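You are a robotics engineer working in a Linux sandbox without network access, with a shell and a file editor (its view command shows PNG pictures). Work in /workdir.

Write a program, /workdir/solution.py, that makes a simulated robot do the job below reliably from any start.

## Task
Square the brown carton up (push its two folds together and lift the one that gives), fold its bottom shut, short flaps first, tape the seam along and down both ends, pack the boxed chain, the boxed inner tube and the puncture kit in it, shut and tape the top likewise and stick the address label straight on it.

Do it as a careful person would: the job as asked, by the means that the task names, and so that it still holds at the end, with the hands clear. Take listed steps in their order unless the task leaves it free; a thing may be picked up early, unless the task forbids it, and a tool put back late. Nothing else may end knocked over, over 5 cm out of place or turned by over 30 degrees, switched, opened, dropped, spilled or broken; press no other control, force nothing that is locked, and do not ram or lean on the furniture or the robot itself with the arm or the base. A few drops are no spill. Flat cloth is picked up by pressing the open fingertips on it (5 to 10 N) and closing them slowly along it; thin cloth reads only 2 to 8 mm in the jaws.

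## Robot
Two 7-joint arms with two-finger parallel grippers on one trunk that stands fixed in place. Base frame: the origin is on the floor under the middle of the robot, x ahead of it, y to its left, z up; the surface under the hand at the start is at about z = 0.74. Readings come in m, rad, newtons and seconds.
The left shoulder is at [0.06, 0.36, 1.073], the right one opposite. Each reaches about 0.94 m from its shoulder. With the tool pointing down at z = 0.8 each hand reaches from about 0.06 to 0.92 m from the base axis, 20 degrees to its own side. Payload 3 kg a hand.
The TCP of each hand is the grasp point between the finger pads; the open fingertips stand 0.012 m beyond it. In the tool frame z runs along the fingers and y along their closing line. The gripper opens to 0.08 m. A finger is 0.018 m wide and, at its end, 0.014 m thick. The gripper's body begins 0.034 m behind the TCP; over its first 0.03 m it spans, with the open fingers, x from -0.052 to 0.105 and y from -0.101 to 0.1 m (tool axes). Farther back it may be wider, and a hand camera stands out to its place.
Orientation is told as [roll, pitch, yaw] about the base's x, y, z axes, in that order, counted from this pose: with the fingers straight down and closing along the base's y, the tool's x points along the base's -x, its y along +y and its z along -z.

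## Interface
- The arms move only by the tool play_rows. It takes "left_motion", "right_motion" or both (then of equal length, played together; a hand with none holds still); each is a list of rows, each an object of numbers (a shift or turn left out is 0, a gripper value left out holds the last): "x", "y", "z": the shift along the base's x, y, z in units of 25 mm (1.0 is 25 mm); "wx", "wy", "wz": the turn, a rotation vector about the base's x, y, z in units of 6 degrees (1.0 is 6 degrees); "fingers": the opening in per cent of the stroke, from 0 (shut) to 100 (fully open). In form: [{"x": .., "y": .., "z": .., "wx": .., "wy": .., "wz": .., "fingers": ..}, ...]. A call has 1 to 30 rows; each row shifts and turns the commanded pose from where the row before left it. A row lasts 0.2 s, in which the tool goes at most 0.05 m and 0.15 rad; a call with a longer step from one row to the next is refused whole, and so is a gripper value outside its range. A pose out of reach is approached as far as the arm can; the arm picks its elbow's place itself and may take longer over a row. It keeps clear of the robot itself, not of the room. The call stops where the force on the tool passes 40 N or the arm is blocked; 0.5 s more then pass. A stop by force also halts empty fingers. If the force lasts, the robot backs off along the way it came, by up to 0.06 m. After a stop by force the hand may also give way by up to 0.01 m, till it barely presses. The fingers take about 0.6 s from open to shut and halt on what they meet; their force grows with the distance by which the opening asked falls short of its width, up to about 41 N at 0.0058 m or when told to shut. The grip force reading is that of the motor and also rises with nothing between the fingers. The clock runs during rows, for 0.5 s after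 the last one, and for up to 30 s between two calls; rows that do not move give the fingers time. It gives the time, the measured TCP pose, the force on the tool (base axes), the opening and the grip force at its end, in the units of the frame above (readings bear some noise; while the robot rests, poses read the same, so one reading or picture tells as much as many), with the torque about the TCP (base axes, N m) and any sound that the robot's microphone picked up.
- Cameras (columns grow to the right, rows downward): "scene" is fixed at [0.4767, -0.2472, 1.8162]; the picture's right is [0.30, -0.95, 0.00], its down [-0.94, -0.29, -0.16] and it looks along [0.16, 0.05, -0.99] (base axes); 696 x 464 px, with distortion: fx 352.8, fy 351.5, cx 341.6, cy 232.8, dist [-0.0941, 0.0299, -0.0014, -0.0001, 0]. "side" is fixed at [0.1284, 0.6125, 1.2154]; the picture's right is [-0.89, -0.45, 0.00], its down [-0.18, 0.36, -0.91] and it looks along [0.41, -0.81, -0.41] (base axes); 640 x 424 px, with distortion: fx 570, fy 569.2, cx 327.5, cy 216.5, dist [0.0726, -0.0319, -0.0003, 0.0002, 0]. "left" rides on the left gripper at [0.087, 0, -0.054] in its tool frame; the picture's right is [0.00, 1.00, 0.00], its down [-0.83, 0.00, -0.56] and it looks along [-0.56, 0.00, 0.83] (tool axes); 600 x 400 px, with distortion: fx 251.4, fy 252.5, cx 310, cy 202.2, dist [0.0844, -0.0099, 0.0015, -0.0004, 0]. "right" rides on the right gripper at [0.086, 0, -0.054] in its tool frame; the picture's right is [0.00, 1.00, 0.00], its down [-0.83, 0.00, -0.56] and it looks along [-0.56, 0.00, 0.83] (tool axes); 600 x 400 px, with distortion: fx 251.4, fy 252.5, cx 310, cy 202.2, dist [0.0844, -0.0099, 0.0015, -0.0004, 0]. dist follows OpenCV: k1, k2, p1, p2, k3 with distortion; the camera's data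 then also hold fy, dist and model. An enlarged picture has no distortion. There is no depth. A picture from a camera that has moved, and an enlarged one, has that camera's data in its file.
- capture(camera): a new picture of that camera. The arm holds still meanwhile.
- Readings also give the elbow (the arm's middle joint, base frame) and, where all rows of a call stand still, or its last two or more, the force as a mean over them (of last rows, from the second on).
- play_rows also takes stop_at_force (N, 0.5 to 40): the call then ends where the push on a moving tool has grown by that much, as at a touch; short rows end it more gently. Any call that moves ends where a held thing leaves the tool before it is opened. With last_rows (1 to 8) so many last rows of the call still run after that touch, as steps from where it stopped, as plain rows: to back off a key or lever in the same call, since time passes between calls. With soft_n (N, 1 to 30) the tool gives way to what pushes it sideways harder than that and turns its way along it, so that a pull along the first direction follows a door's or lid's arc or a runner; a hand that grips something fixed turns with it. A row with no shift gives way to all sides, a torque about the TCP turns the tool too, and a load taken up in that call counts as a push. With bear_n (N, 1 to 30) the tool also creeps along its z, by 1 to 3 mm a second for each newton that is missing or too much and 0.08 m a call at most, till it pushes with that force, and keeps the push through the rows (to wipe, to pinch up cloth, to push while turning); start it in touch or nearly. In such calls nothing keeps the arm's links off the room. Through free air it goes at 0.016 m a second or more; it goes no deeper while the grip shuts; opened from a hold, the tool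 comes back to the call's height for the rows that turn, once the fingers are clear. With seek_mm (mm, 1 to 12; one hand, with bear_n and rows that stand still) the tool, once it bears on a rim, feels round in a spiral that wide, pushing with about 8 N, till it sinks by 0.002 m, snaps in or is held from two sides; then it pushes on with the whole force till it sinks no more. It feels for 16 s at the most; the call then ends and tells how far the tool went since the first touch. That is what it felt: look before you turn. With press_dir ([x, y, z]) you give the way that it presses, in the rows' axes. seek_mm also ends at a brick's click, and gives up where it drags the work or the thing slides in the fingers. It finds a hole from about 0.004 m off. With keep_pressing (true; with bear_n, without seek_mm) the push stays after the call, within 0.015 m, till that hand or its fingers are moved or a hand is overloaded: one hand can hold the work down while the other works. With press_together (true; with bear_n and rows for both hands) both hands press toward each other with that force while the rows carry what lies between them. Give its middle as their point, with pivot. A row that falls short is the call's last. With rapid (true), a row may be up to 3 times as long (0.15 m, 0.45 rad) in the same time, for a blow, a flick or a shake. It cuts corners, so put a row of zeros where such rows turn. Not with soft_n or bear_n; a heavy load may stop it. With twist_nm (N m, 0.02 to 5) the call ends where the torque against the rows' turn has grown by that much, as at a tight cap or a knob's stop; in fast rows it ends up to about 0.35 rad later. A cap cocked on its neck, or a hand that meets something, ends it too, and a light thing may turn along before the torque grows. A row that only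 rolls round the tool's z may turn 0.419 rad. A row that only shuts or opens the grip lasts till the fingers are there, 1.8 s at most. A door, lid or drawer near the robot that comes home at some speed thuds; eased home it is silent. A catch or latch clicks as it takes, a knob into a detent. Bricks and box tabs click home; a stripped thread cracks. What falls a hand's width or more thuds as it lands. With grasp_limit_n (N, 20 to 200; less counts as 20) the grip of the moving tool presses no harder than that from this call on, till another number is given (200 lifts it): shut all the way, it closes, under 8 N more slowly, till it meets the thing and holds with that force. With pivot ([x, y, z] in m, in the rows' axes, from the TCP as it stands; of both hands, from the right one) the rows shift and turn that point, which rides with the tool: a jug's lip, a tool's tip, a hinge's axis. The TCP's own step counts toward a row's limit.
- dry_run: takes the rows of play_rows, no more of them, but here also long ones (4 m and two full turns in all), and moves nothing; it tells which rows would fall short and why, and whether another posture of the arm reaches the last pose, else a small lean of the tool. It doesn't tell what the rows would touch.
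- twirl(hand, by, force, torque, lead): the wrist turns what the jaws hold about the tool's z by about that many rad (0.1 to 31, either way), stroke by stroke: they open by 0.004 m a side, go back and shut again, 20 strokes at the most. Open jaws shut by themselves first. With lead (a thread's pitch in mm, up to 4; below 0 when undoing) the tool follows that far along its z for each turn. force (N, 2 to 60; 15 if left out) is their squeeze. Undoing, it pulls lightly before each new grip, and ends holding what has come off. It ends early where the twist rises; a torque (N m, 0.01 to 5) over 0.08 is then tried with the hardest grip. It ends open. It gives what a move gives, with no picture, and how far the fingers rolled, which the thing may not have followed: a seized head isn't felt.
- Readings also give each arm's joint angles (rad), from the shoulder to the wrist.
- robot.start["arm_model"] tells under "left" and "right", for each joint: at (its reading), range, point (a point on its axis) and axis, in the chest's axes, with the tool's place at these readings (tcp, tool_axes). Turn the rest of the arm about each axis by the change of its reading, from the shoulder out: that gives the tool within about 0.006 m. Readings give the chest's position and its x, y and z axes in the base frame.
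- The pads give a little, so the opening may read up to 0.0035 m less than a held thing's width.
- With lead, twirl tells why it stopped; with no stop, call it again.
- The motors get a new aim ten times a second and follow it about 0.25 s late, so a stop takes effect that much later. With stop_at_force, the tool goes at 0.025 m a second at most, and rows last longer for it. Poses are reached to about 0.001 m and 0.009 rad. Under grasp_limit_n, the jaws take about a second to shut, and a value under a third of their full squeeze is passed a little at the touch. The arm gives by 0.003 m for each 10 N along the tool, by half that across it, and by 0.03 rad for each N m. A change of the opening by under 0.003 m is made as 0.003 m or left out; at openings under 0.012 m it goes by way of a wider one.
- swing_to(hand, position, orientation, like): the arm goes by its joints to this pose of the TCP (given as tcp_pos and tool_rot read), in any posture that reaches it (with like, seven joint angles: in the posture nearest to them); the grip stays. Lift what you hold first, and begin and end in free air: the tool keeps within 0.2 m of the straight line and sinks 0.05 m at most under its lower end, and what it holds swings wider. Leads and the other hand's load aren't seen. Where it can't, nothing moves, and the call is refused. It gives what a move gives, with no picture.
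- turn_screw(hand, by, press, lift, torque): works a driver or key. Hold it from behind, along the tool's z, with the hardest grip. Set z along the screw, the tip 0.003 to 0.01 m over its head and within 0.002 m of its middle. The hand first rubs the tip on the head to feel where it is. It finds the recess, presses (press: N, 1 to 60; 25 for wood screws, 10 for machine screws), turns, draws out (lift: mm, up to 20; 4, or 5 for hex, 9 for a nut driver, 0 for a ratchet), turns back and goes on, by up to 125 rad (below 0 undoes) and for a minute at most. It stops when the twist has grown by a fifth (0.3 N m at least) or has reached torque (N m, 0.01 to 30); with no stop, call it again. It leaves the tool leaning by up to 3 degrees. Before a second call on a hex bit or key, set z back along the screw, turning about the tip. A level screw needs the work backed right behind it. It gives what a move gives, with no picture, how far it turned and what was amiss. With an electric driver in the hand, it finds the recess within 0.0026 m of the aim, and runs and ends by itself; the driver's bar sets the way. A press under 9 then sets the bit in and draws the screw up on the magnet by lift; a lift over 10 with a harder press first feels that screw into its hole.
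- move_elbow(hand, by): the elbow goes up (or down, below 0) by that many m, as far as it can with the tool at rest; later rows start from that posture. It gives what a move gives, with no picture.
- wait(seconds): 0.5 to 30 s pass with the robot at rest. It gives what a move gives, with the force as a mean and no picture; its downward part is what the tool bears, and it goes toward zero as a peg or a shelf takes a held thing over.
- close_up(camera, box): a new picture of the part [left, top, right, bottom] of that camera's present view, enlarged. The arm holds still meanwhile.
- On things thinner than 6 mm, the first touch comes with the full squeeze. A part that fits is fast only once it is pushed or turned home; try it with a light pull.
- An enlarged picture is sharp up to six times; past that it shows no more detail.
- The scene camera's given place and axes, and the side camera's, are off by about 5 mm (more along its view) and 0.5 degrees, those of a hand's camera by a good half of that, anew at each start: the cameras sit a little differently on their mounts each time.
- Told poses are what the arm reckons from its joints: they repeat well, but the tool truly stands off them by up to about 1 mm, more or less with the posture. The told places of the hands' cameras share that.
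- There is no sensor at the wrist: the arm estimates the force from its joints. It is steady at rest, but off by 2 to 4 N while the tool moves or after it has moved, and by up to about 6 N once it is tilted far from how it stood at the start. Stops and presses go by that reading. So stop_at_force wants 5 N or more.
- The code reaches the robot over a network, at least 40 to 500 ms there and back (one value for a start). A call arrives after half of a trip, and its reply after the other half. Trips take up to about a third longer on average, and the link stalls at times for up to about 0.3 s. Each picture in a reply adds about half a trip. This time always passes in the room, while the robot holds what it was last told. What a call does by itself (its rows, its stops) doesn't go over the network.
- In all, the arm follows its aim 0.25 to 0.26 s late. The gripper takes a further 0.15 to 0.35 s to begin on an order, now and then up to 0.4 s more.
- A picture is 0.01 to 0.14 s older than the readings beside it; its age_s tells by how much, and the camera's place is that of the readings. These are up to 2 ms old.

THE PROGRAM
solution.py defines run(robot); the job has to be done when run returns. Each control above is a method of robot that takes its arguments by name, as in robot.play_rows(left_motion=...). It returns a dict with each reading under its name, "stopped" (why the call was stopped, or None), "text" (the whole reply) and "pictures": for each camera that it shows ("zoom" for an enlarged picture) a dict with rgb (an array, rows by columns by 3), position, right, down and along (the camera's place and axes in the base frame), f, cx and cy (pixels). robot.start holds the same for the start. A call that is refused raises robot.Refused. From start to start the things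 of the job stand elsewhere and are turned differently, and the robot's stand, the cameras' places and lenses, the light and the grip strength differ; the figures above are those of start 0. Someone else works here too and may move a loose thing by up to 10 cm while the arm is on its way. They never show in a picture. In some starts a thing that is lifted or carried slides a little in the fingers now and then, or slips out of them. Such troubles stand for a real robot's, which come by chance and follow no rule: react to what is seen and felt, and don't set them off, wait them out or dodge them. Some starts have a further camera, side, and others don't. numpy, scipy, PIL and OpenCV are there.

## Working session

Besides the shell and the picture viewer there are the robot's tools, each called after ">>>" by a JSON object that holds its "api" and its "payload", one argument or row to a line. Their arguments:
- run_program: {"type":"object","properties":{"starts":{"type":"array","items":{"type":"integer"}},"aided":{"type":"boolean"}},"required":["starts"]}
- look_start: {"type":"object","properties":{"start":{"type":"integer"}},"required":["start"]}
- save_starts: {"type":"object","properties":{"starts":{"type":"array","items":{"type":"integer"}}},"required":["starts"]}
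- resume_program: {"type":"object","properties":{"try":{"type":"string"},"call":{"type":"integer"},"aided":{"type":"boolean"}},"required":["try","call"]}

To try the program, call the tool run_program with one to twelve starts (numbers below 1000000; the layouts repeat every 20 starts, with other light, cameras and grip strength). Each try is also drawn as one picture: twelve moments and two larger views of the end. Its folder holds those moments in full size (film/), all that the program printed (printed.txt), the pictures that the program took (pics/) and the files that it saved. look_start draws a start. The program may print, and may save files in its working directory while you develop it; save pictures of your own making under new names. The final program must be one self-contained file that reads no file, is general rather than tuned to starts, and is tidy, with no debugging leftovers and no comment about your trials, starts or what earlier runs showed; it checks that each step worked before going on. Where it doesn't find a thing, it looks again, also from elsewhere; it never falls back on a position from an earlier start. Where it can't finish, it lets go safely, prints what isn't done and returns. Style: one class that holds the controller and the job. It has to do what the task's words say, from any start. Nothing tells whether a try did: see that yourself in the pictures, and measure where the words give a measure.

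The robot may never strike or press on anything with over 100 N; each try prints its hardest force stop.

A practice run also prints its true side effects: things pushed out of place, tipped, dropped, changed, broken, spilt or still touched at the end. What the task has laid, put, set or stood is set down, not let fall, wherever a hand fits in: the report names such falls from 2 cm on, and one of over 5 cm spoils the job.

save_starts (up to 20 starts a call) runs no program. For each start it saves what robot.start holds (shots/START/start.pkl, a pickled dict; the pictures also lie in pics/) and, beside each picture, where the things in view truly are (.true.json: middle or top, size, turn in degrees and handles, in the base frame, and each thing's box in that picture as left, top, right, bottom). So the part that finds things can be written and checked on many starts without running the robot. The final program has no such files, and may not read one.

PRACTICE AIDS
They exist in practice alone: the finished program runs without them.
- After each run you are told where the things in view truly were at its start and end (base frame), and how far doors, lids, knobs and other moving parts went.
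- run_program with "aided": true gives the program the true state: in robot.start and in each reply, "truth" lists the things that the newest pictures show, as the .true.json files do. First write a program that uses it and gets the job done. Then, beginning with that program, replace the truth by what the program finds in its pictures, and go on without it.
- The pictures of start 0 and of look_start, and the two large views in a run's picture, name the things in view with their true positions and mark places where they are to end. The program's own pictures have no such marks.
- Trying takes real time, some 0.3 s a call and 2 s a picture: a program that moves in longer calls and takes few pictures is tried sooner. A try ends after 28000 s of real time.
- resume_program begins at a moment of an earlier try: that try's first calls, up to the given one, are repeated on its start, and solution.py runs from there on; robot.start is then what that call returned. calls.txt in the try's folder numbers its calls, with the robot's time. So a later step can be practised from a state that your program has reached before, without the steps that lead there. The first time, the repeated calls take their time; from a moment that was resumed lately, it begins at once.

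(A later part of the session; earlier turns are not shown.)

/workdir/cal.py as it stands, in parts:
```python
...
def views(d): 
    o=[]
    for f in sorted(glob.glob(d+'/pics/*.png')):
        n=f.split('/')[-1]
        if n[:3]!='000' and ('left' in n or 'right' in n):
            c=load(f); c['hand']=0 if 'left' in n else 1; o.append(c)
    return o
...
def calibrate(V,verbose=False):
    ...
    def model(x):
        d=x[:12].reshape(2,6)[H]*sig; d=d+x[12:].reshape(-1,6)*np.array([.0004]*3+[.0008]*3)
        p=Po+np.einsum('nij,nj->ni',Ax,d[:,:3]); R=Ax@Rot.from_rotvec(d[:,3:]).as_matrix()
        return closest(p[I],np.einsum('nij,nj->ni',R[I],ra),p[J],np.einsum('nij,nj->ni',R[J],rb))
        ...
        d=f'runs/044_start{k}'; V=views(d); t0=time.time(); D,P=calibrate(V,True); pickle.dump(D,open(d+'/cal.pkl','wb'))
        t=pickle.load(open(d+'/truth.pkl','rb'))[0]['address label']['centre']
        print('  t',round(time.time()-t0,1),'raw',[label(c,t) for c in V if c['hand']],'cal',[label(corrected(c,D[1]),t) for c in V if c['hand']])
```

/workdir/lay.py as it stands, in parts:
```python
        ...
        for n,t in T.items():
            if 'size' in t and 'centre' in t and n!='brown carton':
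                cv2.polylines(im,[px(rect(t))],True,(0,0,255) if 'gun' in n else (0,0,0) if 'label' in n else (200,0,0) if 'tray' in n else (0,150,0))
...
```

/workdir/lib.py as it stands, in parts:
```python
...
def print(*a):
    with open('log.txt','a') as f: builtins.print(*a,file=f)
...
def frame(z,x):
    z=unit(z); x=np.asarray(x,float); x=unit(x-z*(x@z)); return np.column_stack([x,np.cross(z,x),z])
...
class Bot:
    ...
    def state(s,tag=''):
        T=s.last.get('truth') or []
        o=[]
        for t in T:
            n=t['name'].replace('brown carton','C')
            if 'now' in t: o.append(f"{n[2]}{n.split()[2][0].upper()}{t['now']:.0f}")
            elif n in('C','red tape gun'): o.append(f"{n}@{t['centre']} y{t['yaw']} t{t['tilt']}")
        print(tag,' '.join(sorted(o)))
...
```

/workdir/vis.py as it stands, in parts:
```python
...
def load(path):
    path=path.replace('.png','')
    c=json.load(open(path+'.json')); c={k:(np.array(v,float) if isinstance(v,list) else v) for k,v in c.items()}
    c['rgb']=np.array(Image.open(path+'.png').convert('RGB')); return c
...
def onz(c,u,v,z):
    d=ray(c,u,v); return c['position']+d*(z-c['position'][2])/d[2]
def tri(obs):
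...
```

```bash
mkdir -p /workdir/src; cd /workdir; cat > src/a_head.py <<'E'
"""Erect, pack, tape and label a carton with a two-armed robot.

Places are (x, y, heading in degrees) on the table. A hand pose is (TCP position,
tool axes as columns). A box is (centre, axes as columns, half sizes). Shapes and
hand paths are laid out in a thing's own frame, with heights above the table.
"""
import itertools
import math
from types import SimpleNamespace

import cv2
import numpy as np
from scipy.optimize import least_squares
from scipy.spatial.transform import Rotation

X, Y, Z = EYE = np.eye(3)
TABLE = 0.74
SIDE = {"left": 1, "right": -1}
STROKE = 0.08                                     # full opening of the jaws
CAMERA, CAMERA_TILT = np.array([0.087, 0, -0.054]), 34.0

# The carton, measured between the middles of its boards.
LENGTH, WIDTH, WALL, FLAP, BOARD = 0.224, 0.154, 0.091, 0.076, 0.004
FOLDS = 0.37                                      # fold to fold, lying flat
HINGE = {"inverted": FLAP + WALL, "upright": WALL + BOARD / 2}   # upper long flaps

KIT, CHAIN, TUBE = "puncture kit", "boxed chain", "boxed inner tube"
GOODS = {KIT: (0.085, 0.040, 0.024), CHAIN: (0.115, 0.052, 0.026), TUBE: (0.110, 0.045, 0.045)}
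HUES = {KIT: (255, 305), CHAIN: (12, 30), TUBE: (150, 195)}
TRAY, TRAY_FLOOR = (0.19, 0.26, 0.014), 0.004
LABEL, LABEL_HEIGHT, LABEL_STIFF = (0.114, 0.076), 0.075, 0.038

# The tape gun lying on its side, x from the handle toward the roller.
GUN_GRIP = np.array([-0.040, -0.0178, 0.027])
GUN_ROLLER = np.array([0.1418, -0.0481, 0.029])
GUN_HUB = np.array([0.0362, 0.0103, 0.054])


class Failure(Exception):
    """A step could not be made to work."""


def vec(*values):
    return np.array(values, float)


def unit(v):
    return v / np.linalg.norm(v, axis=-1, keepdims=True)


def sin(degrees):
    return np.sin(np.radians(degrees))


def cos(degrees):
    return np.cos(np.radians(degrees))


def wrap(degrees, middle=0.0, period=360.0):
    """The equivalent angle that is nearest to middle."""
    return (degrees - middle + period / 2) % period - period / 2 + middle


def rot(axis, degrees):
    return Rotation.from_rotvec(np.multiply.outer(np.radians(degrees), axis)).as_matrix()


def down(yaw):
    """Tool axes with the fingers pointing down."""
    return rot(Z, yaw) @ np.diag([-1.0, 1.0, -1.0])


def flank(side, lean, swing=0.0):
    """Tool axes on the +y or -y side of a thing: jaws along x, fingers leaning inward."""
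    return rot(Y, -swing) @ rot(X, -side * lean) @ down(-side * 90)


def tip(point, axes, edge=0.0):
    """The hand pose that puts the fingertips (or an edge of them) at a point."""
    return point - axes @ vec(edge, 0, 0.012), axes


def origin(place):
    return vec(place[0], place[1], TABLE)


def placed(place, thing):
    """A hand pose or a box, from a thing's frame into the base frame."""
    turn = rot(Z, place[2])
    return (origin(place) + turn @ thing[0], turn @ thing[1], *thing[2:])


def shifted(place, x=0.0, y=0.0, heading=0.0):
    return vec(*(origin(place) + rot(Z, place[2]) @ vec(x, y, 0))[:2], place[2] + heading)


def block(x, y, z):
    """An axis-parallel box from its three ranges."""
    low, high = np.array([x, y, z], float).T
    return (low + high) / 2, EYE, (high - low) / 2


def hand_boxes(pose, gap):
    """Fingers, body, camera and wrist of a hand."""
    parts = [block((-0.03, 0.03), (-0.102, 0.102), (-0.1, -0.034)),
             block((-0.055, -0.03), (-0.02, 0.02), (-0.087, -0.046)),
             block((0.075, 0.113), (-0.018, 0.018), (-0.085, -0.052)),
             block((-0.088, 0.045), (-0.045, 0.045), (-0.155, -0.11)),
             block((-0.05, 0.05), (-0.05, 0.05), (-0.25, -0.155))]
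    for s in (1, -1):
        parts += [block((-0.009, 0.009), sorted((s * gap / 2, s * (gap / 2 + 0.014))), (-0.01, 0.012)),
                  block((-0.011, 0.011), sorted((s * gap / 2, s * (gap / 2 + 0.026))), (-0.034, -0.01))]
    return [(pose[0] + pose[1] @ c, pose[1] @ axes, half) for c, axes, half in parts]


def carton_boxes(stance, short=(0, 0), long=(0, 0), shear=0.0, shut_below=False):
    """The boards of the squared carton, its length along x.

    short and long are the angles of the upper flaps, (-x, +x) and (-y, +y):
    0 is straight up and 90 is shut.
    """
    boards = []
    slant = rot(Z, shear)
    for i, s in enumerate((-1, 1)):
        walls = ((slant @ (s * Y * WIDTH / 2), rot(Z, s * 90), LENGTH, WALL, long[i]),
                 (s * X * LENGTH / 2, slant @ rot(Z, 90 - s * 90), WIDTH - BOARD, WALL - 2 * BOARD, short[i]))
        for centre, axes, width, height, angle in walls:
            boards.append((centre, axes, vec(BOARD, width + BOARD, height) / 2))
            for up, bend in ((1, angle), (-1, 90 * shut_below)):
                flap = axes @ rot(Y, -up * bend)
                boards.append((centre + up * (Z * height + flap[:, 2] * FLAP) / 2, flap,
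                               vec(BOARD, width - BOARD / 2, FLAP) / 2))
    if stance == "lying":
        turn, height = rot(X, 90), (WIDTH + BOARD) / 2
    else:
        turn, height = EYE, HINGE[stance] - WALL / 2
    return [(turn @ c + Z * height, turn @ axes, half) for c, axes, half in boards]


def flat_boxes():
    """The flat carton, x from the fold that stays to the fold that gives."""
    half, slit, band, reach = FOLDS / 2, -0.035, WALL / 2, WALL / 2 + FLAP
    return [block(x, y, (0, top)) for x, top in (((-half, slit - 0.002), 0.011), ((slit + 0.002, half), 0.012))
            for y in ((-reach, -band), (-band, band), (band, reach))]


def goods_boxes(name, floor=TRAY_FLOOR):
    size = vec(*GOODS[name])
    return [(Z * (floor + size[2] / 2), EYE, size / 2)]


def tray_boxes():
    return [(Z * TRAY[2] / 2, EYE, vec(*TRAY) / 2)]


def label_boxes(height):
    return [(Z * height, EYE, vec(*LABEL, 0.0004) / 2)]


def feeder_boxes():
    """The feeder, in the frame of the label that lies on it."""
    return [block((-0.034, 0.085), (-0.06, 0.06), (0, LABEL_HEIGHT - 0.001))]


def gun_boxes():
    return [block((-0.152, -0.022), (-0.0288, -0.0068), (0.016, 0.042)),
            block((-0.018, 0.09), (-0.044, 0.064), (0, 0.054)),
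            block((0.09, 0.154), (-0.06, 0.0), (0, 0.054)),
            block((-0.045, -0.018), (-0.02, 0.032), (0, 0.02))]


def outline(boxes, spacing=0.007, shortest=0.008):
    """Points along the edges of boxes, with the directions of those edges."""
    points, directions = [], []
    for centre, axes, half in boxes:
        for k in range(3):
            if 2 * half[k] < shortest:
                continue
            count = max(2, round(2 * half[k] / spacing))
            along = np.outer((2 * np.arange(count) + 1) / count - 1, axes[:, k] * half[k])
            a, b = (axes[:, j] * half[j] for j in range(3) if j != k)
            for corner in (a + b, a - b, b - a, -a - b):
                points.append(centre + corner + along)
                directions.append(np.tile(axes[:, k], (count, 1)))
    return np.vstack(points), np.vstack(directions)


def shape(boxes, rings=()):
    """What a camera sees of a thing: its solid boxes, and its edges with level rings added."""
    points, directions = outline(boxes)
    for centre, radius in rings:
        angles = np.linspace(0, 360, round(radius * 1000), endpoint=False)
        spokes = rot(Z, angles) @ X
        points = np.vstack([points, centre + radius * spokes])
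        directions = np.vstack([directions, np.cross(Z, spokes)])
    return SimpleNamespace(boxes=boxes, points=points, directions=directions)


def gun_shape():
    return shape(gun_boxes()[:1], [(GUN_HUB, 0.037), (GUN_HUB, 0.054), (vec(*GUN_ROLLER[:2], 0.055), 0.012)])


def hidden(points, eye, boxes):
    """Which points have a box between them and the eye."""
    blocked = np.zeros(len(points), bool)
    for centre, axes, half in boxes:
        start, way = (points - centre) @ axes, (eye - points) @ axes + 1e-12
        half = np.maximum(half - 0.0004, 0.0001)
        a, b = (-half - start) / way, (half - start) / way
        blocked |= np.maximum(np.minimum(a, b).max(1), 0) < np.minimum(np.maximum(a, b).min(1), 0.9)
    return blocked


def distance(points, boxes):
    """Signed distance from each point to the nearest box."""
    nearest = np.full(points.shape[:-1], 1.0)
    for centre, axes, half in boxes:
        outside = np.abs((points - centre) @ axes) - half
        gap = np.linalg.norm(np.maximum(outside, 0), axis=-1) + np.minimum(outside.max(-1), 0)
        nearest = np.minimum(nearest, gap)
    return nearest


def spread(places, points):
    """The points of a thing in the base frame, for each of many places."""
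    c, s = cos(places[:, 2:3]), sin(places[:, 2:3])
    x, y, z = points.T
    return np.stack(np.broadcast_arrays(places[:, :1] + c * x - s * y, places[:, 1:2] + s * x + c * y, z + TABLE), -1)


def lattice(middle, spans, steps):
    ranges = [m + step * np.arange(-round(span / step), round(span / step) + 1)
              for m, span, step in zip(middle, spans, steps)]
    return np.stack(np.meshgrid(*ranges, indexing="ij"), -1).reshape(-1, len(ranges))


E
cat > src/c_see.py <<'E'
    # ------------------------------------------------------------------ pictures

    def develop(self, hand, picture):
        """Turn a picture into a view: no distortion, with the camera's place."""
        rgb = np.ascontiguousarray(picture["rgb"], np.uint8)
        lens = np.array([[picture["f"], 0, picture["cx"]],
                         [0, picture.get("fy", picture["f"]), picture["cy"]], [0, 0, 1.0]])
        valid = np.ones(rgb.shape[:2], np.uint8)
        if picture.get("dist") is not None:
            maps = cv2.initUndistortRectifyMap(lens, vec(*picture["dist"]), None, lens, rgb.shape[1::-1], cv2.CV_32F)
            rgb, valid = cv2.remap(rgb, *maps, cv2.INTER_CUBIC), cv2.remap(valid, *maps, cv2.INTER_NEAREST)
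        view = SimpleNamespace(
            hand=hand, rgb=rgb, lens=lens, eye=vec(*picture["position"]), edges={},
            axes=np.column_stack([picture[k] for k in ("right", "down", "along")]),
            valid=cv2.erode(valid, np.ones((11, 11)), borderValue=0),
            robot=[box for h in SIDE for box in hand_boxes(self.pose(h), self.gap(h))])
        self.remount(view, self.mount[hand])
        return view

    @staticmethod
    def remount(view, error):
        view.eye = view.eye + view.axes @ error[:3]
        view.axes = view.axes @ Rotation.from_rotvec(error[3:]).as_matrix()

    @staticmethod
    def project(view, points):
        pixels = (points - view.eye) @ (view.axes @ view.lens.T)
        return (pixels[..., :2] / np.maximum(pixels[..., 2:], 1e-3)).astype(np.float32)

    def sample(self, view, points):
        """The colours at a grid of points, and which of those are in plain sight."""
        pixels = self.project(view, points)
        if not hasattr(view, "clear"):
            view.clear = view.valid.copy()
            for box in view.robot:
                corners = outline([box], 0.02, 0)[0]
                corners = corners[(corners - view.eye) @ view.axes[:, 2] > 0.03]
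                if len(corners):
                    cv2.fillConvexPoly(view.clear, cv2.convexHull(self.project(view, corners).astype(np.int32)), 0)
            view.clear = cv2.erode(view.clear, np.ones((9, 9)))
        return (cv2.remap(view.rgb, pixels, None, cv2.INTER_LINEAR),
                cv2.remap(view.clear, pixels, None, cv2.INTER_NEAREST) > 0)

    def plan_view(self, view, height, pitch):
        """The table as seen from straight above: its points, colours and visibility."""
        x, y = np.meshgrid(np.arange(0.15, 1.1, pitch), np.arange(-0.85, 0.6, pitch), indexing="ij")
        points = np.dstack([x, y, np.full(x.shape, TABLE + height)])
        rgb, seen = self.sample(view, points)
        return points, rgb, seen & (np.linalg.norm(points - view.eye, axis=-1) < 0.65)

    def calibrate(self, views):
        """Find how the hand cameras sit on their mounts, from features that several views share."""
        sift = cv2.SIFT_create(1500, contrastThreshold=0.02)
        rays, marks = [], []
        for view in views:
            points, rgb, seen = self.plan_view(view, 0.03, 0.0012)
            grey = cv2.cvtColor(rgb, cv2.COLOR_RGB2GRAY)
            found = sift.detect(grey, cv2.erode(seen.astype(np.uint8), np.ones((9, 9))))
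            found = list({k.pt: k for k in found if k.size < 14}.values())
            for k in found:
                k.angle = 0
            found, described = sift.compute(grey, found)
            spots = np.array([(k.pt[1], k.pt[0], 0) for k in found]) - (0.25, 0.25, 0)
            rays.append(unit(points[0, 0] + 0.0012 * spots - view.eye))
            marks.append(unit(described))

        def miss(eye_a, ray_a, eye_b, ray_b):
            return (unit(np.cross(ray_a, ray_b)) * (eye_b - eye_a)).sum(-1)

        matches = []
        for i, j in itertools.combinations(range(len(views)), 2):
            alike = marks[i] @ marks[j].T
            a, b = np.arange(len(alike)), alike.argmax(1)
            good = (alike.argmax(0)[b] == a) & (alike[a, b] > 0.88)
            a, b = rays[i][a[good]], rays[j][b[good]]
            normal = np.cross(b, np.cross(a, b))
            height = views[i].eye[2] + a[:, 2] * (normal @ (views[j].eye - views[i].eye)) / (normal * a).sum(1)
            good = ((abs(miss(views[i].eye, a, views[j].eye, b)) < 0.018) & ((a * b).sum(1) < 0.99)
                    & (height > TABLE - 0.04) & (height < TABLE + 0.2))
            weight = min(1.0, 5 / math.sqrt(good.sum() + 1))
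            matches += [(i, j, p @ views[i].axes, q @ views[j].axes, weight) for p, q in zip(a[good], b[good])]
        if len(matches) < 100:
            return False
        first, second, ray_a, ray_b, weight = (np.array(column) for column in zip(*matches))
        axes, eyes = np.array([v.axes for v in views]), np.array([v.eye for v in views])
        owner = [list(SIDE).index(v.hand) for v in views]
        mount_spread, arm_spread = vec(2, 2, 4, 4, 4, 4) / 1e3, vec(4, 4, 4, 8, 8, 8) / 1e4

        def residuals(x, scale):
            error = x[:12].reshape(2, 6)[owner] * mount_spread + x[12:].reshape(-1, 6) * arm_spread
            eye = eyes + np.einsum("nij,nj->ni", axes, error[:, :3])
            turned = axes @ Rotation.from_rotvec(error[:, 3:]).as_matrix()
            e = miss(eye[first], np.einsum("nij,nj->ni", turned[first], ray_a),
                     eye[second], np.einsum("nij,nj->ni", turned[second], ray_b)) / scale
            return np.r_[weight * np.sign(e) * np.sqrt(np.log1p(e * e)) * scale / 0.0007, x]

        x = np.zeros(12 + 6 * len(views))
        for scale in (0.005, 0.002, 0.001, 0.0007):
            x = least_squares(residuals, x, max_nfev=8, args=(scale,)).x
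        errors = dict(zip(SIDE, x[:12].reshape(2, 6) * mount_spread))
        for view in views:
            self.remount(view, errors[view.hand])
        self.mount = {h: self.mount[h] + errors[h] for h in SIDE}
        return True

    # ------------------------------------------------------------- fitting shapes

    @staticmethod
    def edge_maps(view, slack):
        """For 12 directions, how plainly an edge runs within slack pixels of each pixel."""
        if 0 not in view.edges:
            light = np.log(view.rgb.astype(np.float32) + 12)
            row, column = np.mgrid[-7:8, -7:8]
            strengths = []
            for angle in np.arange(12) * 15:
                along, across = column * cos(angle) + row * sin(angle), row * cos(angle) - column * sin(angle)
                kernel = across * np.exp(-(along / 2.8) ** 2 / 2 - (across / 0.9) ** 2 / 2)
                strengths.append(np.linalg.norm(cv2.filter2D(light, -1, kernel / abs(kernel).sum() * 2), axis=-1))
            strengths = np.array(strengths)
            peak = cv2.dilate(strengths.max(0), np.ones((3, 3)))
            floor = 1.2 * np.median(strengths[:, view.valid > 0]) + 0.015
            background = np.array([cv2.blur(s, (9, 9)) for s in strengths])
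            crisp = np.maximum(strengths - 0.7 * background, 0)
            view.edges[0] = (crisp / (crisp + floor) * (strengths / (peak + 1e-6)) ** 2 * view.valid).astype(np.float32)
        if slack not in view.edges:
            disc = cv2.getStructuringElement(cv2.MORPH_ELLIPSE, (2 * slack - 1,) * 2)
            view.edges[slack] = np.array([cv2.GaussianBlur(cv2.dilate(m, disc), (0, 0), 0.4 + slack / 2)
                                          for m in view.edges[0]])
        return view.edges[slack]

    def score(self, views, thing, places, slack=0.0, others=(), stride=1):
        """For each place, how much of the thing's visible outline lies on edges of the views."""
        middle = places.mean(0)
        solids = [placed(middle, box) for box in thing.boxes] + list(others)
        near = np.ptp(places[:, :2], axis=0).max() < 0.05
        total, count = np.zeros(len(places)), np.zeros(len(places))
        for view in views:
            points = spread(middle[None], thing.points)[0]
            seen = np.flatnonzero(~hidden(points, view.eye, solids + view.robot * near))[::stride]
            if not len(seen):
                continue
            pixel = np.linalg.norm(points.mean(0) - view.eye) / view.lens[0, 0]
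            maps = self.edge_maps(view, round(slack / pixel))
            height, width = maps.shape[1:]
            for part in np.array_split(np.arange(len(places)), 1 + len(places) // 4000):
                here = self.project(view, spread(places[part], thing.points[seen]))
                way = self.project(view, spread(places[part], (thing.points + 0.002 * thing.directions)[seen])) - here
                channel = np.round(np.arctan2(way[..., 1], way[..., 0]) * 12 / np.pi) % 12
                inside = ((here > 5) & (here < (width - 6, height - 6))).all(-1)
                values = cv2.remap(maps.reshape(-1, width), here[..., 0], here[..., 1] + channel * height, cv2.INTER_LINEAR)
                total[part] += (values * inside).sum(1)
                count[part] += inside.sum(1)
        return total / np.maximum(count, max(0.7 * count.max(), 10))

    def fit(self, views, thing, guess, reach=0.02, turn=6, others=()):
        """The place near a guess where a shape fits the views best, and how well it fits."""
        lever = np.linalg.norm(thing.points[:, :2], axis=1).max()

        def grid(step):
            return vec(step, step, np.degrees(step / lever))

        places = lattice(guess, (reach, reach, turn), grid(0.006))
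        scores = self.score(views, thing, places, 0.004, others, 1 + len(thing.points) // 400 + (reach > 0.05))
        results = []
        while len(results) < (5 if reach > 0.025 else 3) and scores.max() > 0:
            place = places[scores.argmax()]
            scores[(abs(places - place) < grid(0.009)).all(1)] = 0
            for span, step, slack in ((0.006, 0.002, 0.001), (0.0021, 0.0007, 0.0)):
                close = lattice(place, grid(span), grid(step))
                fine = self.score(views, thing, close, slack, others)
                place = close[fine.argmax()]
            results.append((place, fine.max()))
        return max(results, key=lambda result: result[1], default=(vec(*guess), 0.0))

    def blobs(self, views, height, wanted, area):
        """Rough places of patches of a colour whose area is about right, the best first."""
        found = []
        for view in views:
            points, rgb, seen = self.plan_view(view, height, 0.002)
            hue, saturation, value = cv2.split(cv2.cvtColor(rgb.astype(np.float32) / 255, cv2.COLOR_RGB2HSV))
            mask = (wanted(hue, saturation, value / np.median(value[seen])) & seen).astype(np.uint8)
            mask = cv2.morphologyEx(mask, cv2.MORPH_CLOSE, np.ones((5, 5)))
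            mask = cv2.morphologyEx(mask, cv2.MORPH_OPEN, np.ones((5, 5)))
            for contour in cv2.findContours(mask, cv2.RETR_EXTERNAL, cv2.CHAIN_APPROX_SIMPLE)[0]:
                (column, row), size, angle = cv2.minAreaRect(contour)
                misfit = abs(math.log((size[0] * size[1] + 1) * 0.002 ** 2 / area))
                if misfit < 1.1:
                    heading = wrap(90 * (size[0] > size[1]) - angle, 0, 180)
                    found.append((misfit, vec(*points[0, 0, :2] + 0.002 * vec(row, column), heading)))
        places = []
        for _, place in sorted(found, key=lambda f: f[0]):
            if all(np.linalg.norm((place - other)[:2]) > 0.02 for other in places):
                places.append(place)
        return places

E
cat > pv.py <<'E'
import glob,pickle,time,json,sys
from PIL import Image
exec(open('src/a_head.py').read()+'class P:\n'+open('src/c_see.py').read())
from vis import load
class Off(P):
    def __init__(s): s.mount={h:np.zeros(6) for h in SIDE}; s.cur={}
    def pose(s,h): return s.cur.get(h,(vec(0,0,3),EYE))
    def gap(s,h): return .08
    def view(s,f):
        c=load(f); h='left' if 'left' in f else 'right'
        R=np.column_stack([c['right'],c['down'],c['along']])@np.array([[0,1,0],[-.829,0,-.559],[-.559,0,.829]]); s.cur={h:(c['position']-R@CAMERA,R)}
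        return s.develop(h,c)
def survey(k):
    o=Off(); d=f'runs/044_start{k}'
    V=[o.view(f) for f in sorted(glob.glob(d+'/pics/*.png')) if '000_' not in f]
    return o,V,pickle.load(open(d+'/truth.pkl','rb'))[0]
def draw(o,v,thing,place,im=None,others=()):
    im=v.rgb.copy() if im is None else im
    P=spread(place[None],thing.points)[0]; s=~hidden(P,v.eye,[placed(place,b) for b in thing.boxes]+v.robot+list(others))
    for u in o.project(v,P[s]): cv2.circle(im,tuple(np.round(u).astype(int).tolist()),0,(0,255,255),-1)
    return im
E
cat > t.py <<'E'
from pv import *
for k in range(10):
    o,V,T=survey(k); t0=time.time(); o.calibrate(V); D=pickle.load(open(f'runs/044_start{k}/cal.pkl','rb')); t1=time.time()
    L=[v for v in V if v.hand=='left']; R=[v for v in V if v.hand=='right']; out=[]
    tp=lambda n,dy=0:vec(*T[n]['centre'][:2],T[n]['yaw']+dy)
    def rep(n,r,t): e=r[0]-t; out.append(f"{n} {e[0]*1e3:.1f},{e[1]*1e3:.1f},{wrap(e[2],0,180):.1f} q{r[1]:.2f}")
    rep('flat',o.fit([L[0],R[0],L[3],R[3]],shape(flat_boxes()),(.58,-.17,-90),.2,40),shifted(tp('brown carton'),.075)); t2=time.time()
    rep('lab',o.fit(R,shape(label_boxes(.075)),tp('address label',90)+(.007,-.005,3)),tp('address label',90))
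    rep('gun',o.fit(R,gun_shape(),tp('red tape gun')+(.007,-.005,3)),tp('red tape gun'))
    rep('tray',o.fit(L,shape(tray_boxes()),tp('order tray',90)+(.007,-.005,3)),tp('order tray',90))
    for n in GOODS: rep(n[-4:],o.fit(L,shape(goods_boxes(n)),tp(n)+(.007,-.005,3)),tp(n))
    print(k,f'{t1-t0:.0f} {t2-t1:.0f} {time.time()-t2:.0f}s dcal',np.round(abs(np.array(list(o.mount.values()))-D).max()*1e3,1),' | '.join(out))
E
python3 t.py
```

```text
Traceback (most recent call last):
  File "/workdir/t.py", line 7, in <module>
    rep('flat',o.fit([L[0],R[0],L[3],R[3]],shape(flat_boxes()),(.58,-.17,-90),.2,40),shifted(tp('brown carton'),.075)); t2=time.time()
               ~~~~~^^^^^^^^^^^^^^^^^^^^^^^^^^^^^^^^^^^^^^^^^^^^^^^^^^^^^^^^^^^^^^^^
  File "<string>", line 400, in fit
  File "<string>", line 376, in score
TypeError: can't multiply sequence by non-int of type 'numpy.bool'
```

```bash
cd /workdir; python3 - <<'E'
s=open('src/c_see.py').read()
s=s.replace("solids + view.robot * near","solids + (view.robot if near else [])")
s=s.replace("values = cv2.remap(maps.reshape(-1, width), here[..., 0], here[..., 1] + channel * height, cv2.INTER_LINEAR)","rows = (here[..., 1] + channel * height).astype(np.float32)\n                values = cv2.remap(maps.reshape(-1, width), here[..., 0], rows, cv2.INTER_LINEAR)")
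open('src/c_see.py','w').write(s)
E
python3 t.py
```

```text
0 4 15 2s dcal 1.5 flat -1.3,-0.1,-0.5 q0.26 | lab -0.4,0.3,0.2 q0.57 | gun -1.7,1.0,-0.3 q0.54 | tray 7.7,9.7,0.4 q0.44 |  kit -0.4,-1.0,-0.3 q0.59 | hain -1.0,0.3,0.5 q0.57 | tube -1.0,0.3,0.4 q0.55
1 3 15 3s dcal 2.3 flat 2.1,1.8,-0.8 q0.25 | lab 0.3,0.3,0.2 q0.55 | gun -0.3,0.3,0.2 q0.50 | tray 1.7,10.3,-0.3 q0.43 |  kit 0.3,1.7,0.6 q0.48 | hain 0.3,2.3,-0.6 q0.54 | tube 0.3,3.7,-0.9 q0.51
2 4 16 2s dcal 3.0 flat -1.8,0.1,-0.7 q0.30 | lab -1.0,0.3,-0.4 q0.47 | gun -0.3,-1.7,0.2 q0.50 | tray 1.0,-8.3,0.1 q0.39 |  kit -1.0,-0.3,1.4 q0.48 | hain 0.3,0.3,-0.1 q0.52 | tube 0.3,1.0,-0.9 q0.51
3 4 16 2s dcal 1.5 flat 1.3,-1.2,0.4 q0.27 | lab -0.3,0.3,0.7 q0.68 | gun 0.3,0.3,-0.5 q0.52 | tray 7.0,8.4,-0.6 q0.42 |  kit -1.0,-1.0,0.6 q0.50 | hain -0.3,0.3,-0.6 q0.53 | tube -1.0,0.3,-0.9 q0.52
4 5 17 2s dcal 1.4 flat -2.4,-1.0,-0.4 q0.27 | lab 0.3,-0.3,0.2 q0.65 | gun -0.3,-0.3,-0.1 q0.51 | tray 6.3,8.4,0.4 q0.43 |  kit -1.0,-0.3,0.6 q0.59 | hain -1.7,-0.3,0.5 q0.55 | tube -1.0,-0.4,0.5 q0.51
5 4 15 2s dcal 3.1 flat -2.1,-0.7,-0.7 q0.27 | lab -1.0,-0.3,-0.4 q0.59 | gun -2.3,-0.3,-0.5 q0.55 | tray 7.0,8.4,-0.1 q0.41 |  kit -0.3,-0.3,-0.3 q0.56 | hain -1.0,-1.0,0.0 q0.53 | tube -1.7,0.3,-0.2 q0.55
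6 4 15 2s dcal 1.0 flat -3.3,1.7,1.3 q0.26 | lab -1.0,-0.3,0.2 q0.58 | gun -0.3,-0.3,-0.8 q0.52 | tray -0.3,4.4,0.1 q0.52 |  kit 0.3,-0.3,-0.3 q0.58 | hain -0.3,1.0,0.0 q0.57 | tube -0.3,1.0,-0.3 q0.57
7 3 16 2s dcal 1.5 flat -0.5,-2.7,-0.0 q0.29 | lab -0.3,-0.3,-0.4 q0.52 | gun -0.3,-1.0,-0.5 q0.51 | tray 0.4,9.1,0.1 q0.40 |  kit 1.0,-1.0,0.6 q0.58 | hain -0.4,-1.0,0.0 q0.58 | tube 1.0,-1.0,-0.2 q0.52
8 4 16 2s dcal 1.4 flat -1.0,-0.7,-0.5 q0.32 | lab 0.3,1.7,0.2 q0.63 | gun -1.0,1.0,-0.1 q0.51 | tray 7.7,6.3,0.4 q0.43 |  kit -1.0,-0.4,1.4 q0.44 | hain -0.3,1.0,0.6 q0.57 | tube -0.3,1.0,-0.2 q0.56
9 4 16 3s dcal 1.0 flat -1.0,-1.0,-0.5 q0.32 | lab 0.3,1.0,0.2 q0.66 | gun -1.0,0.3,0.4 q0.49 | tray 9.1,7.7,0.2 q0.41 |  kit -0.3,-1.0,0.6 q0.53 | hain 0.3,-0.3,-0.1 q0.54 | tube -1.0,0.3,0.4 q0.51
```

```bash
cd /workdir; cat > t.py <<'E'
from pv import *
ims=[]
for k in (2,6):
    o,V,T=survey(k); o.calibrate(V); tp=lambda n,dy=0:vec(*T[n]['centre'][:2],T[n]['yaw']+dy)
    def orth(v,place,z,hx,hy,res):
        xs=np.arange(-hx,hx,res); ys=np.arange(hy,-hy,-res); P=np.stack(np.broadcast_arrays(xs[None,:],ys[:,None],z),-1)
        im=o.sample(v,origin(place)+P@rot(Z,place[2]).T)[0]; return im,lambda x,y:(int((x+hx)/res),int((hy-y)/res))
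    im,px=orth(V[0],tp('order tray'),.014,.2,.14,.0005); cv2.rectangle(im,px(-.13,-.095),px(.13,.095),(0,255,255),1); ims.append(im)
    im,px=orth(V[1],shifted(tp('brown carton'),.075),.011,.2,.14,.0005)
    for c,_,h in flat_boxes():
        for i in(1,-1):
            for j in(1,-1): cv2.drawMarker(im,px(c[0]+i*h[0],c[1]+j*h[1]),(0,255,255),0,8)
    ims.append(im)
cv2.imwrite('v/a.png',np.vstack([np.hstack(ims[i:i+2]) for i in (0,2)])[...,::-1])
E
python3 t.py
```

```text
(no output)
```

View /workdir/v/a.png

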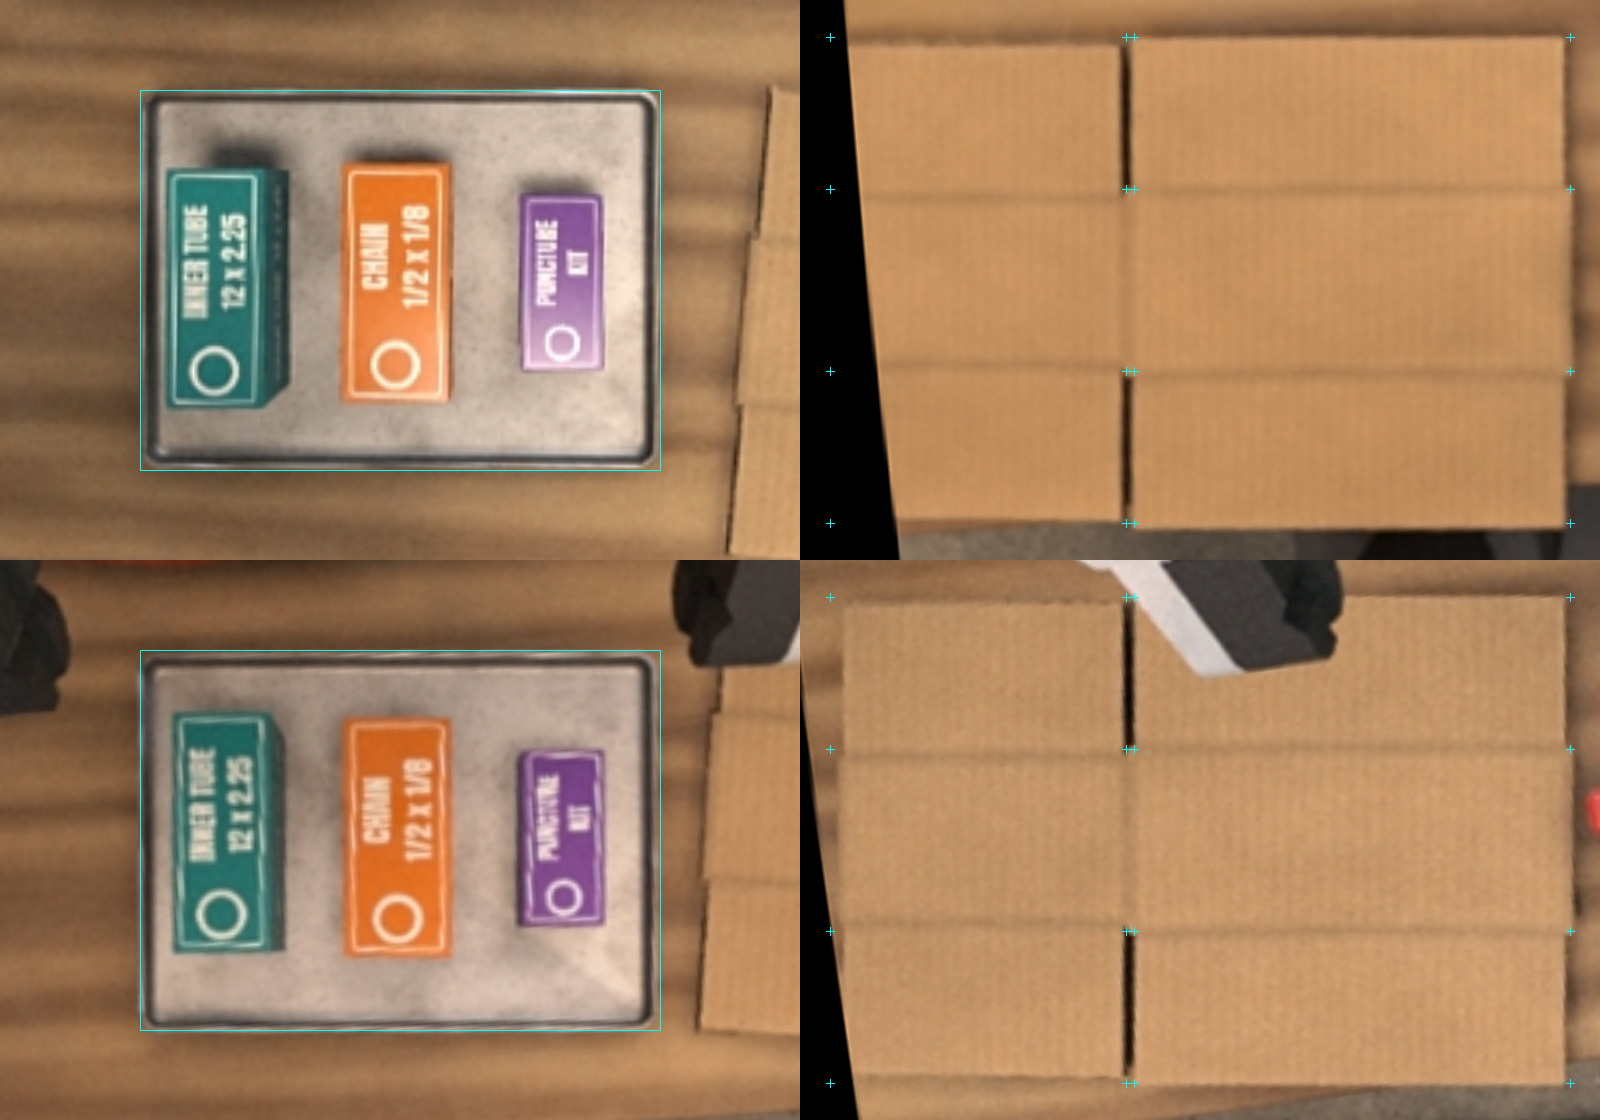

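```bash
cd /workdir; grep -h -o "[^.]*\(fell short\|short\)[^.]*\." runs/0[23]*_start14/printed.txt runs/0[23]*_start14/log.txt 2>/dev/null | grep -v "flap" | sort | uniq -c | sort -rn | head -5; sed -n '/^def run/,$p' runs/026_start14/solution.py | head -24; python3 - <<'E'
import pickle
s=pickle.load(open('/workdir/shots/14/start.pkl','rb')); print([k for k in s]); print(s['arm_model']['left'].keys(), s['chest position'], s['chest axes'])
E
```

```text
def run(robot):
    b=Bot(robot); b.state()
    c=A(.606,-.1025,0); yaw=10; d=rot(Z,yaw)@X; n=np.cross(Z,d); top=.909
    b.go(left=(b.pose('left')[0]+Z*.06+n*.03,),right=(b.pose('right')[0]+Z*.06-n*.03,),quiet=True)
    Rl=rot(n,-30)@down(yaw); hold=lambda z:(c-d*.06+Z*z-Rl@A(.009,0,.012),Rl,80)
    b.go(right=(A(.5,-.5,1.0),down(-90)),quiet=True) if 0 else b.swing('right',A(.5,-.48,1.0),down(-90),like=[0,0,0,2.3,0,.8,1.4])
    b.go(left=hold(top+.08)); b.go(left=hold(top+.045),quiet=True); b.go(left=hold(top-.005),v=.008); b.state('held')
    b.cap('right'); g=b.truth['red tape gun']
    gy=g['yaw']; u=rot(Z,gy)@X; v=np.cross(Z,u); o=A(*g['centre'][:2],.74); G=np.column_stack([u,v,Z])
    P=o+G@A(-.04,-.0178,.027); R=down(gy)
    b.go(right=(P+Z*.1,R,60),quiet=True); b.go(right=(P,R,60),v=.015); b.grip('right',0,5)
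    b.go(right=(P+Z*.25,R),v=.02,quiet=True)
    Rg=G.T@R; pg=G.T@(P-o)-A(.1418,-.0481,.029)
    def hand(s,z,psi):
        Gw=rot(n,psi)@np.column_stack([-Z,d,-n]); return c+d*s+Z*z+Gw@pg,Gw@Rg
    p,R2=hand(.16,top+.03,15)
    b.go(right=[(A(.65,-.35,1.12),Slerp([0,1],Rot.from_matrix([R,R2]))(.5).as_matrix()),(p,R2)])
    b.go(right=hand(.14,top-.05,15)); b.zoom_at('scene',c+d*.12+Z*.9,.3)
    def st(tag):
        r=b.note(robot.wait(seconds=.5)); b.state(f"{tag} {r['right_force']} {r['right_torque']} L{r['left_force']} {[t for t in r['truth'] if 'tape' in t['name'] and 'gun' not in t['name']]}")
    st('air')
    b.go(right=hand(.122,top-.05,15),v=.004); st('press')
    b.go(right=hand(.122,top-.003,15),v=.006); st('up')
    b.go(right=[hand(.112+.010*math.cos(a),top-.002+.012*math.sin(a),15) for a in np.radians([30,60,90])],v=.004); st('corner')
['stopped', 'text', 'time', 'left_tcp_pos', 'left_tool_rot', 'left_force', 'left_torque', 'left_finger_gap', 'left_gripper_force', 'left_joint angles', 'left_elbow', 'right_tcp_pos', 'right_tool_rot', 'right_force', 'right_torque', 'right_finger_gap', 'right_gripper_force', 'right_joint angles', 'right_elbow', 'chest position', 'chest axes', 'pictures', 'arm_model']
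dict_keys(['at', 'range', 'point', 'axis', 'slides', 'tcp', 'tool_axes']) [-0.0, 0.0001, 1.073] [[1.0, 0.0, 0.0], [0.0, 1.0, 0.0], [0.0, 0.0, 1.0]]
```

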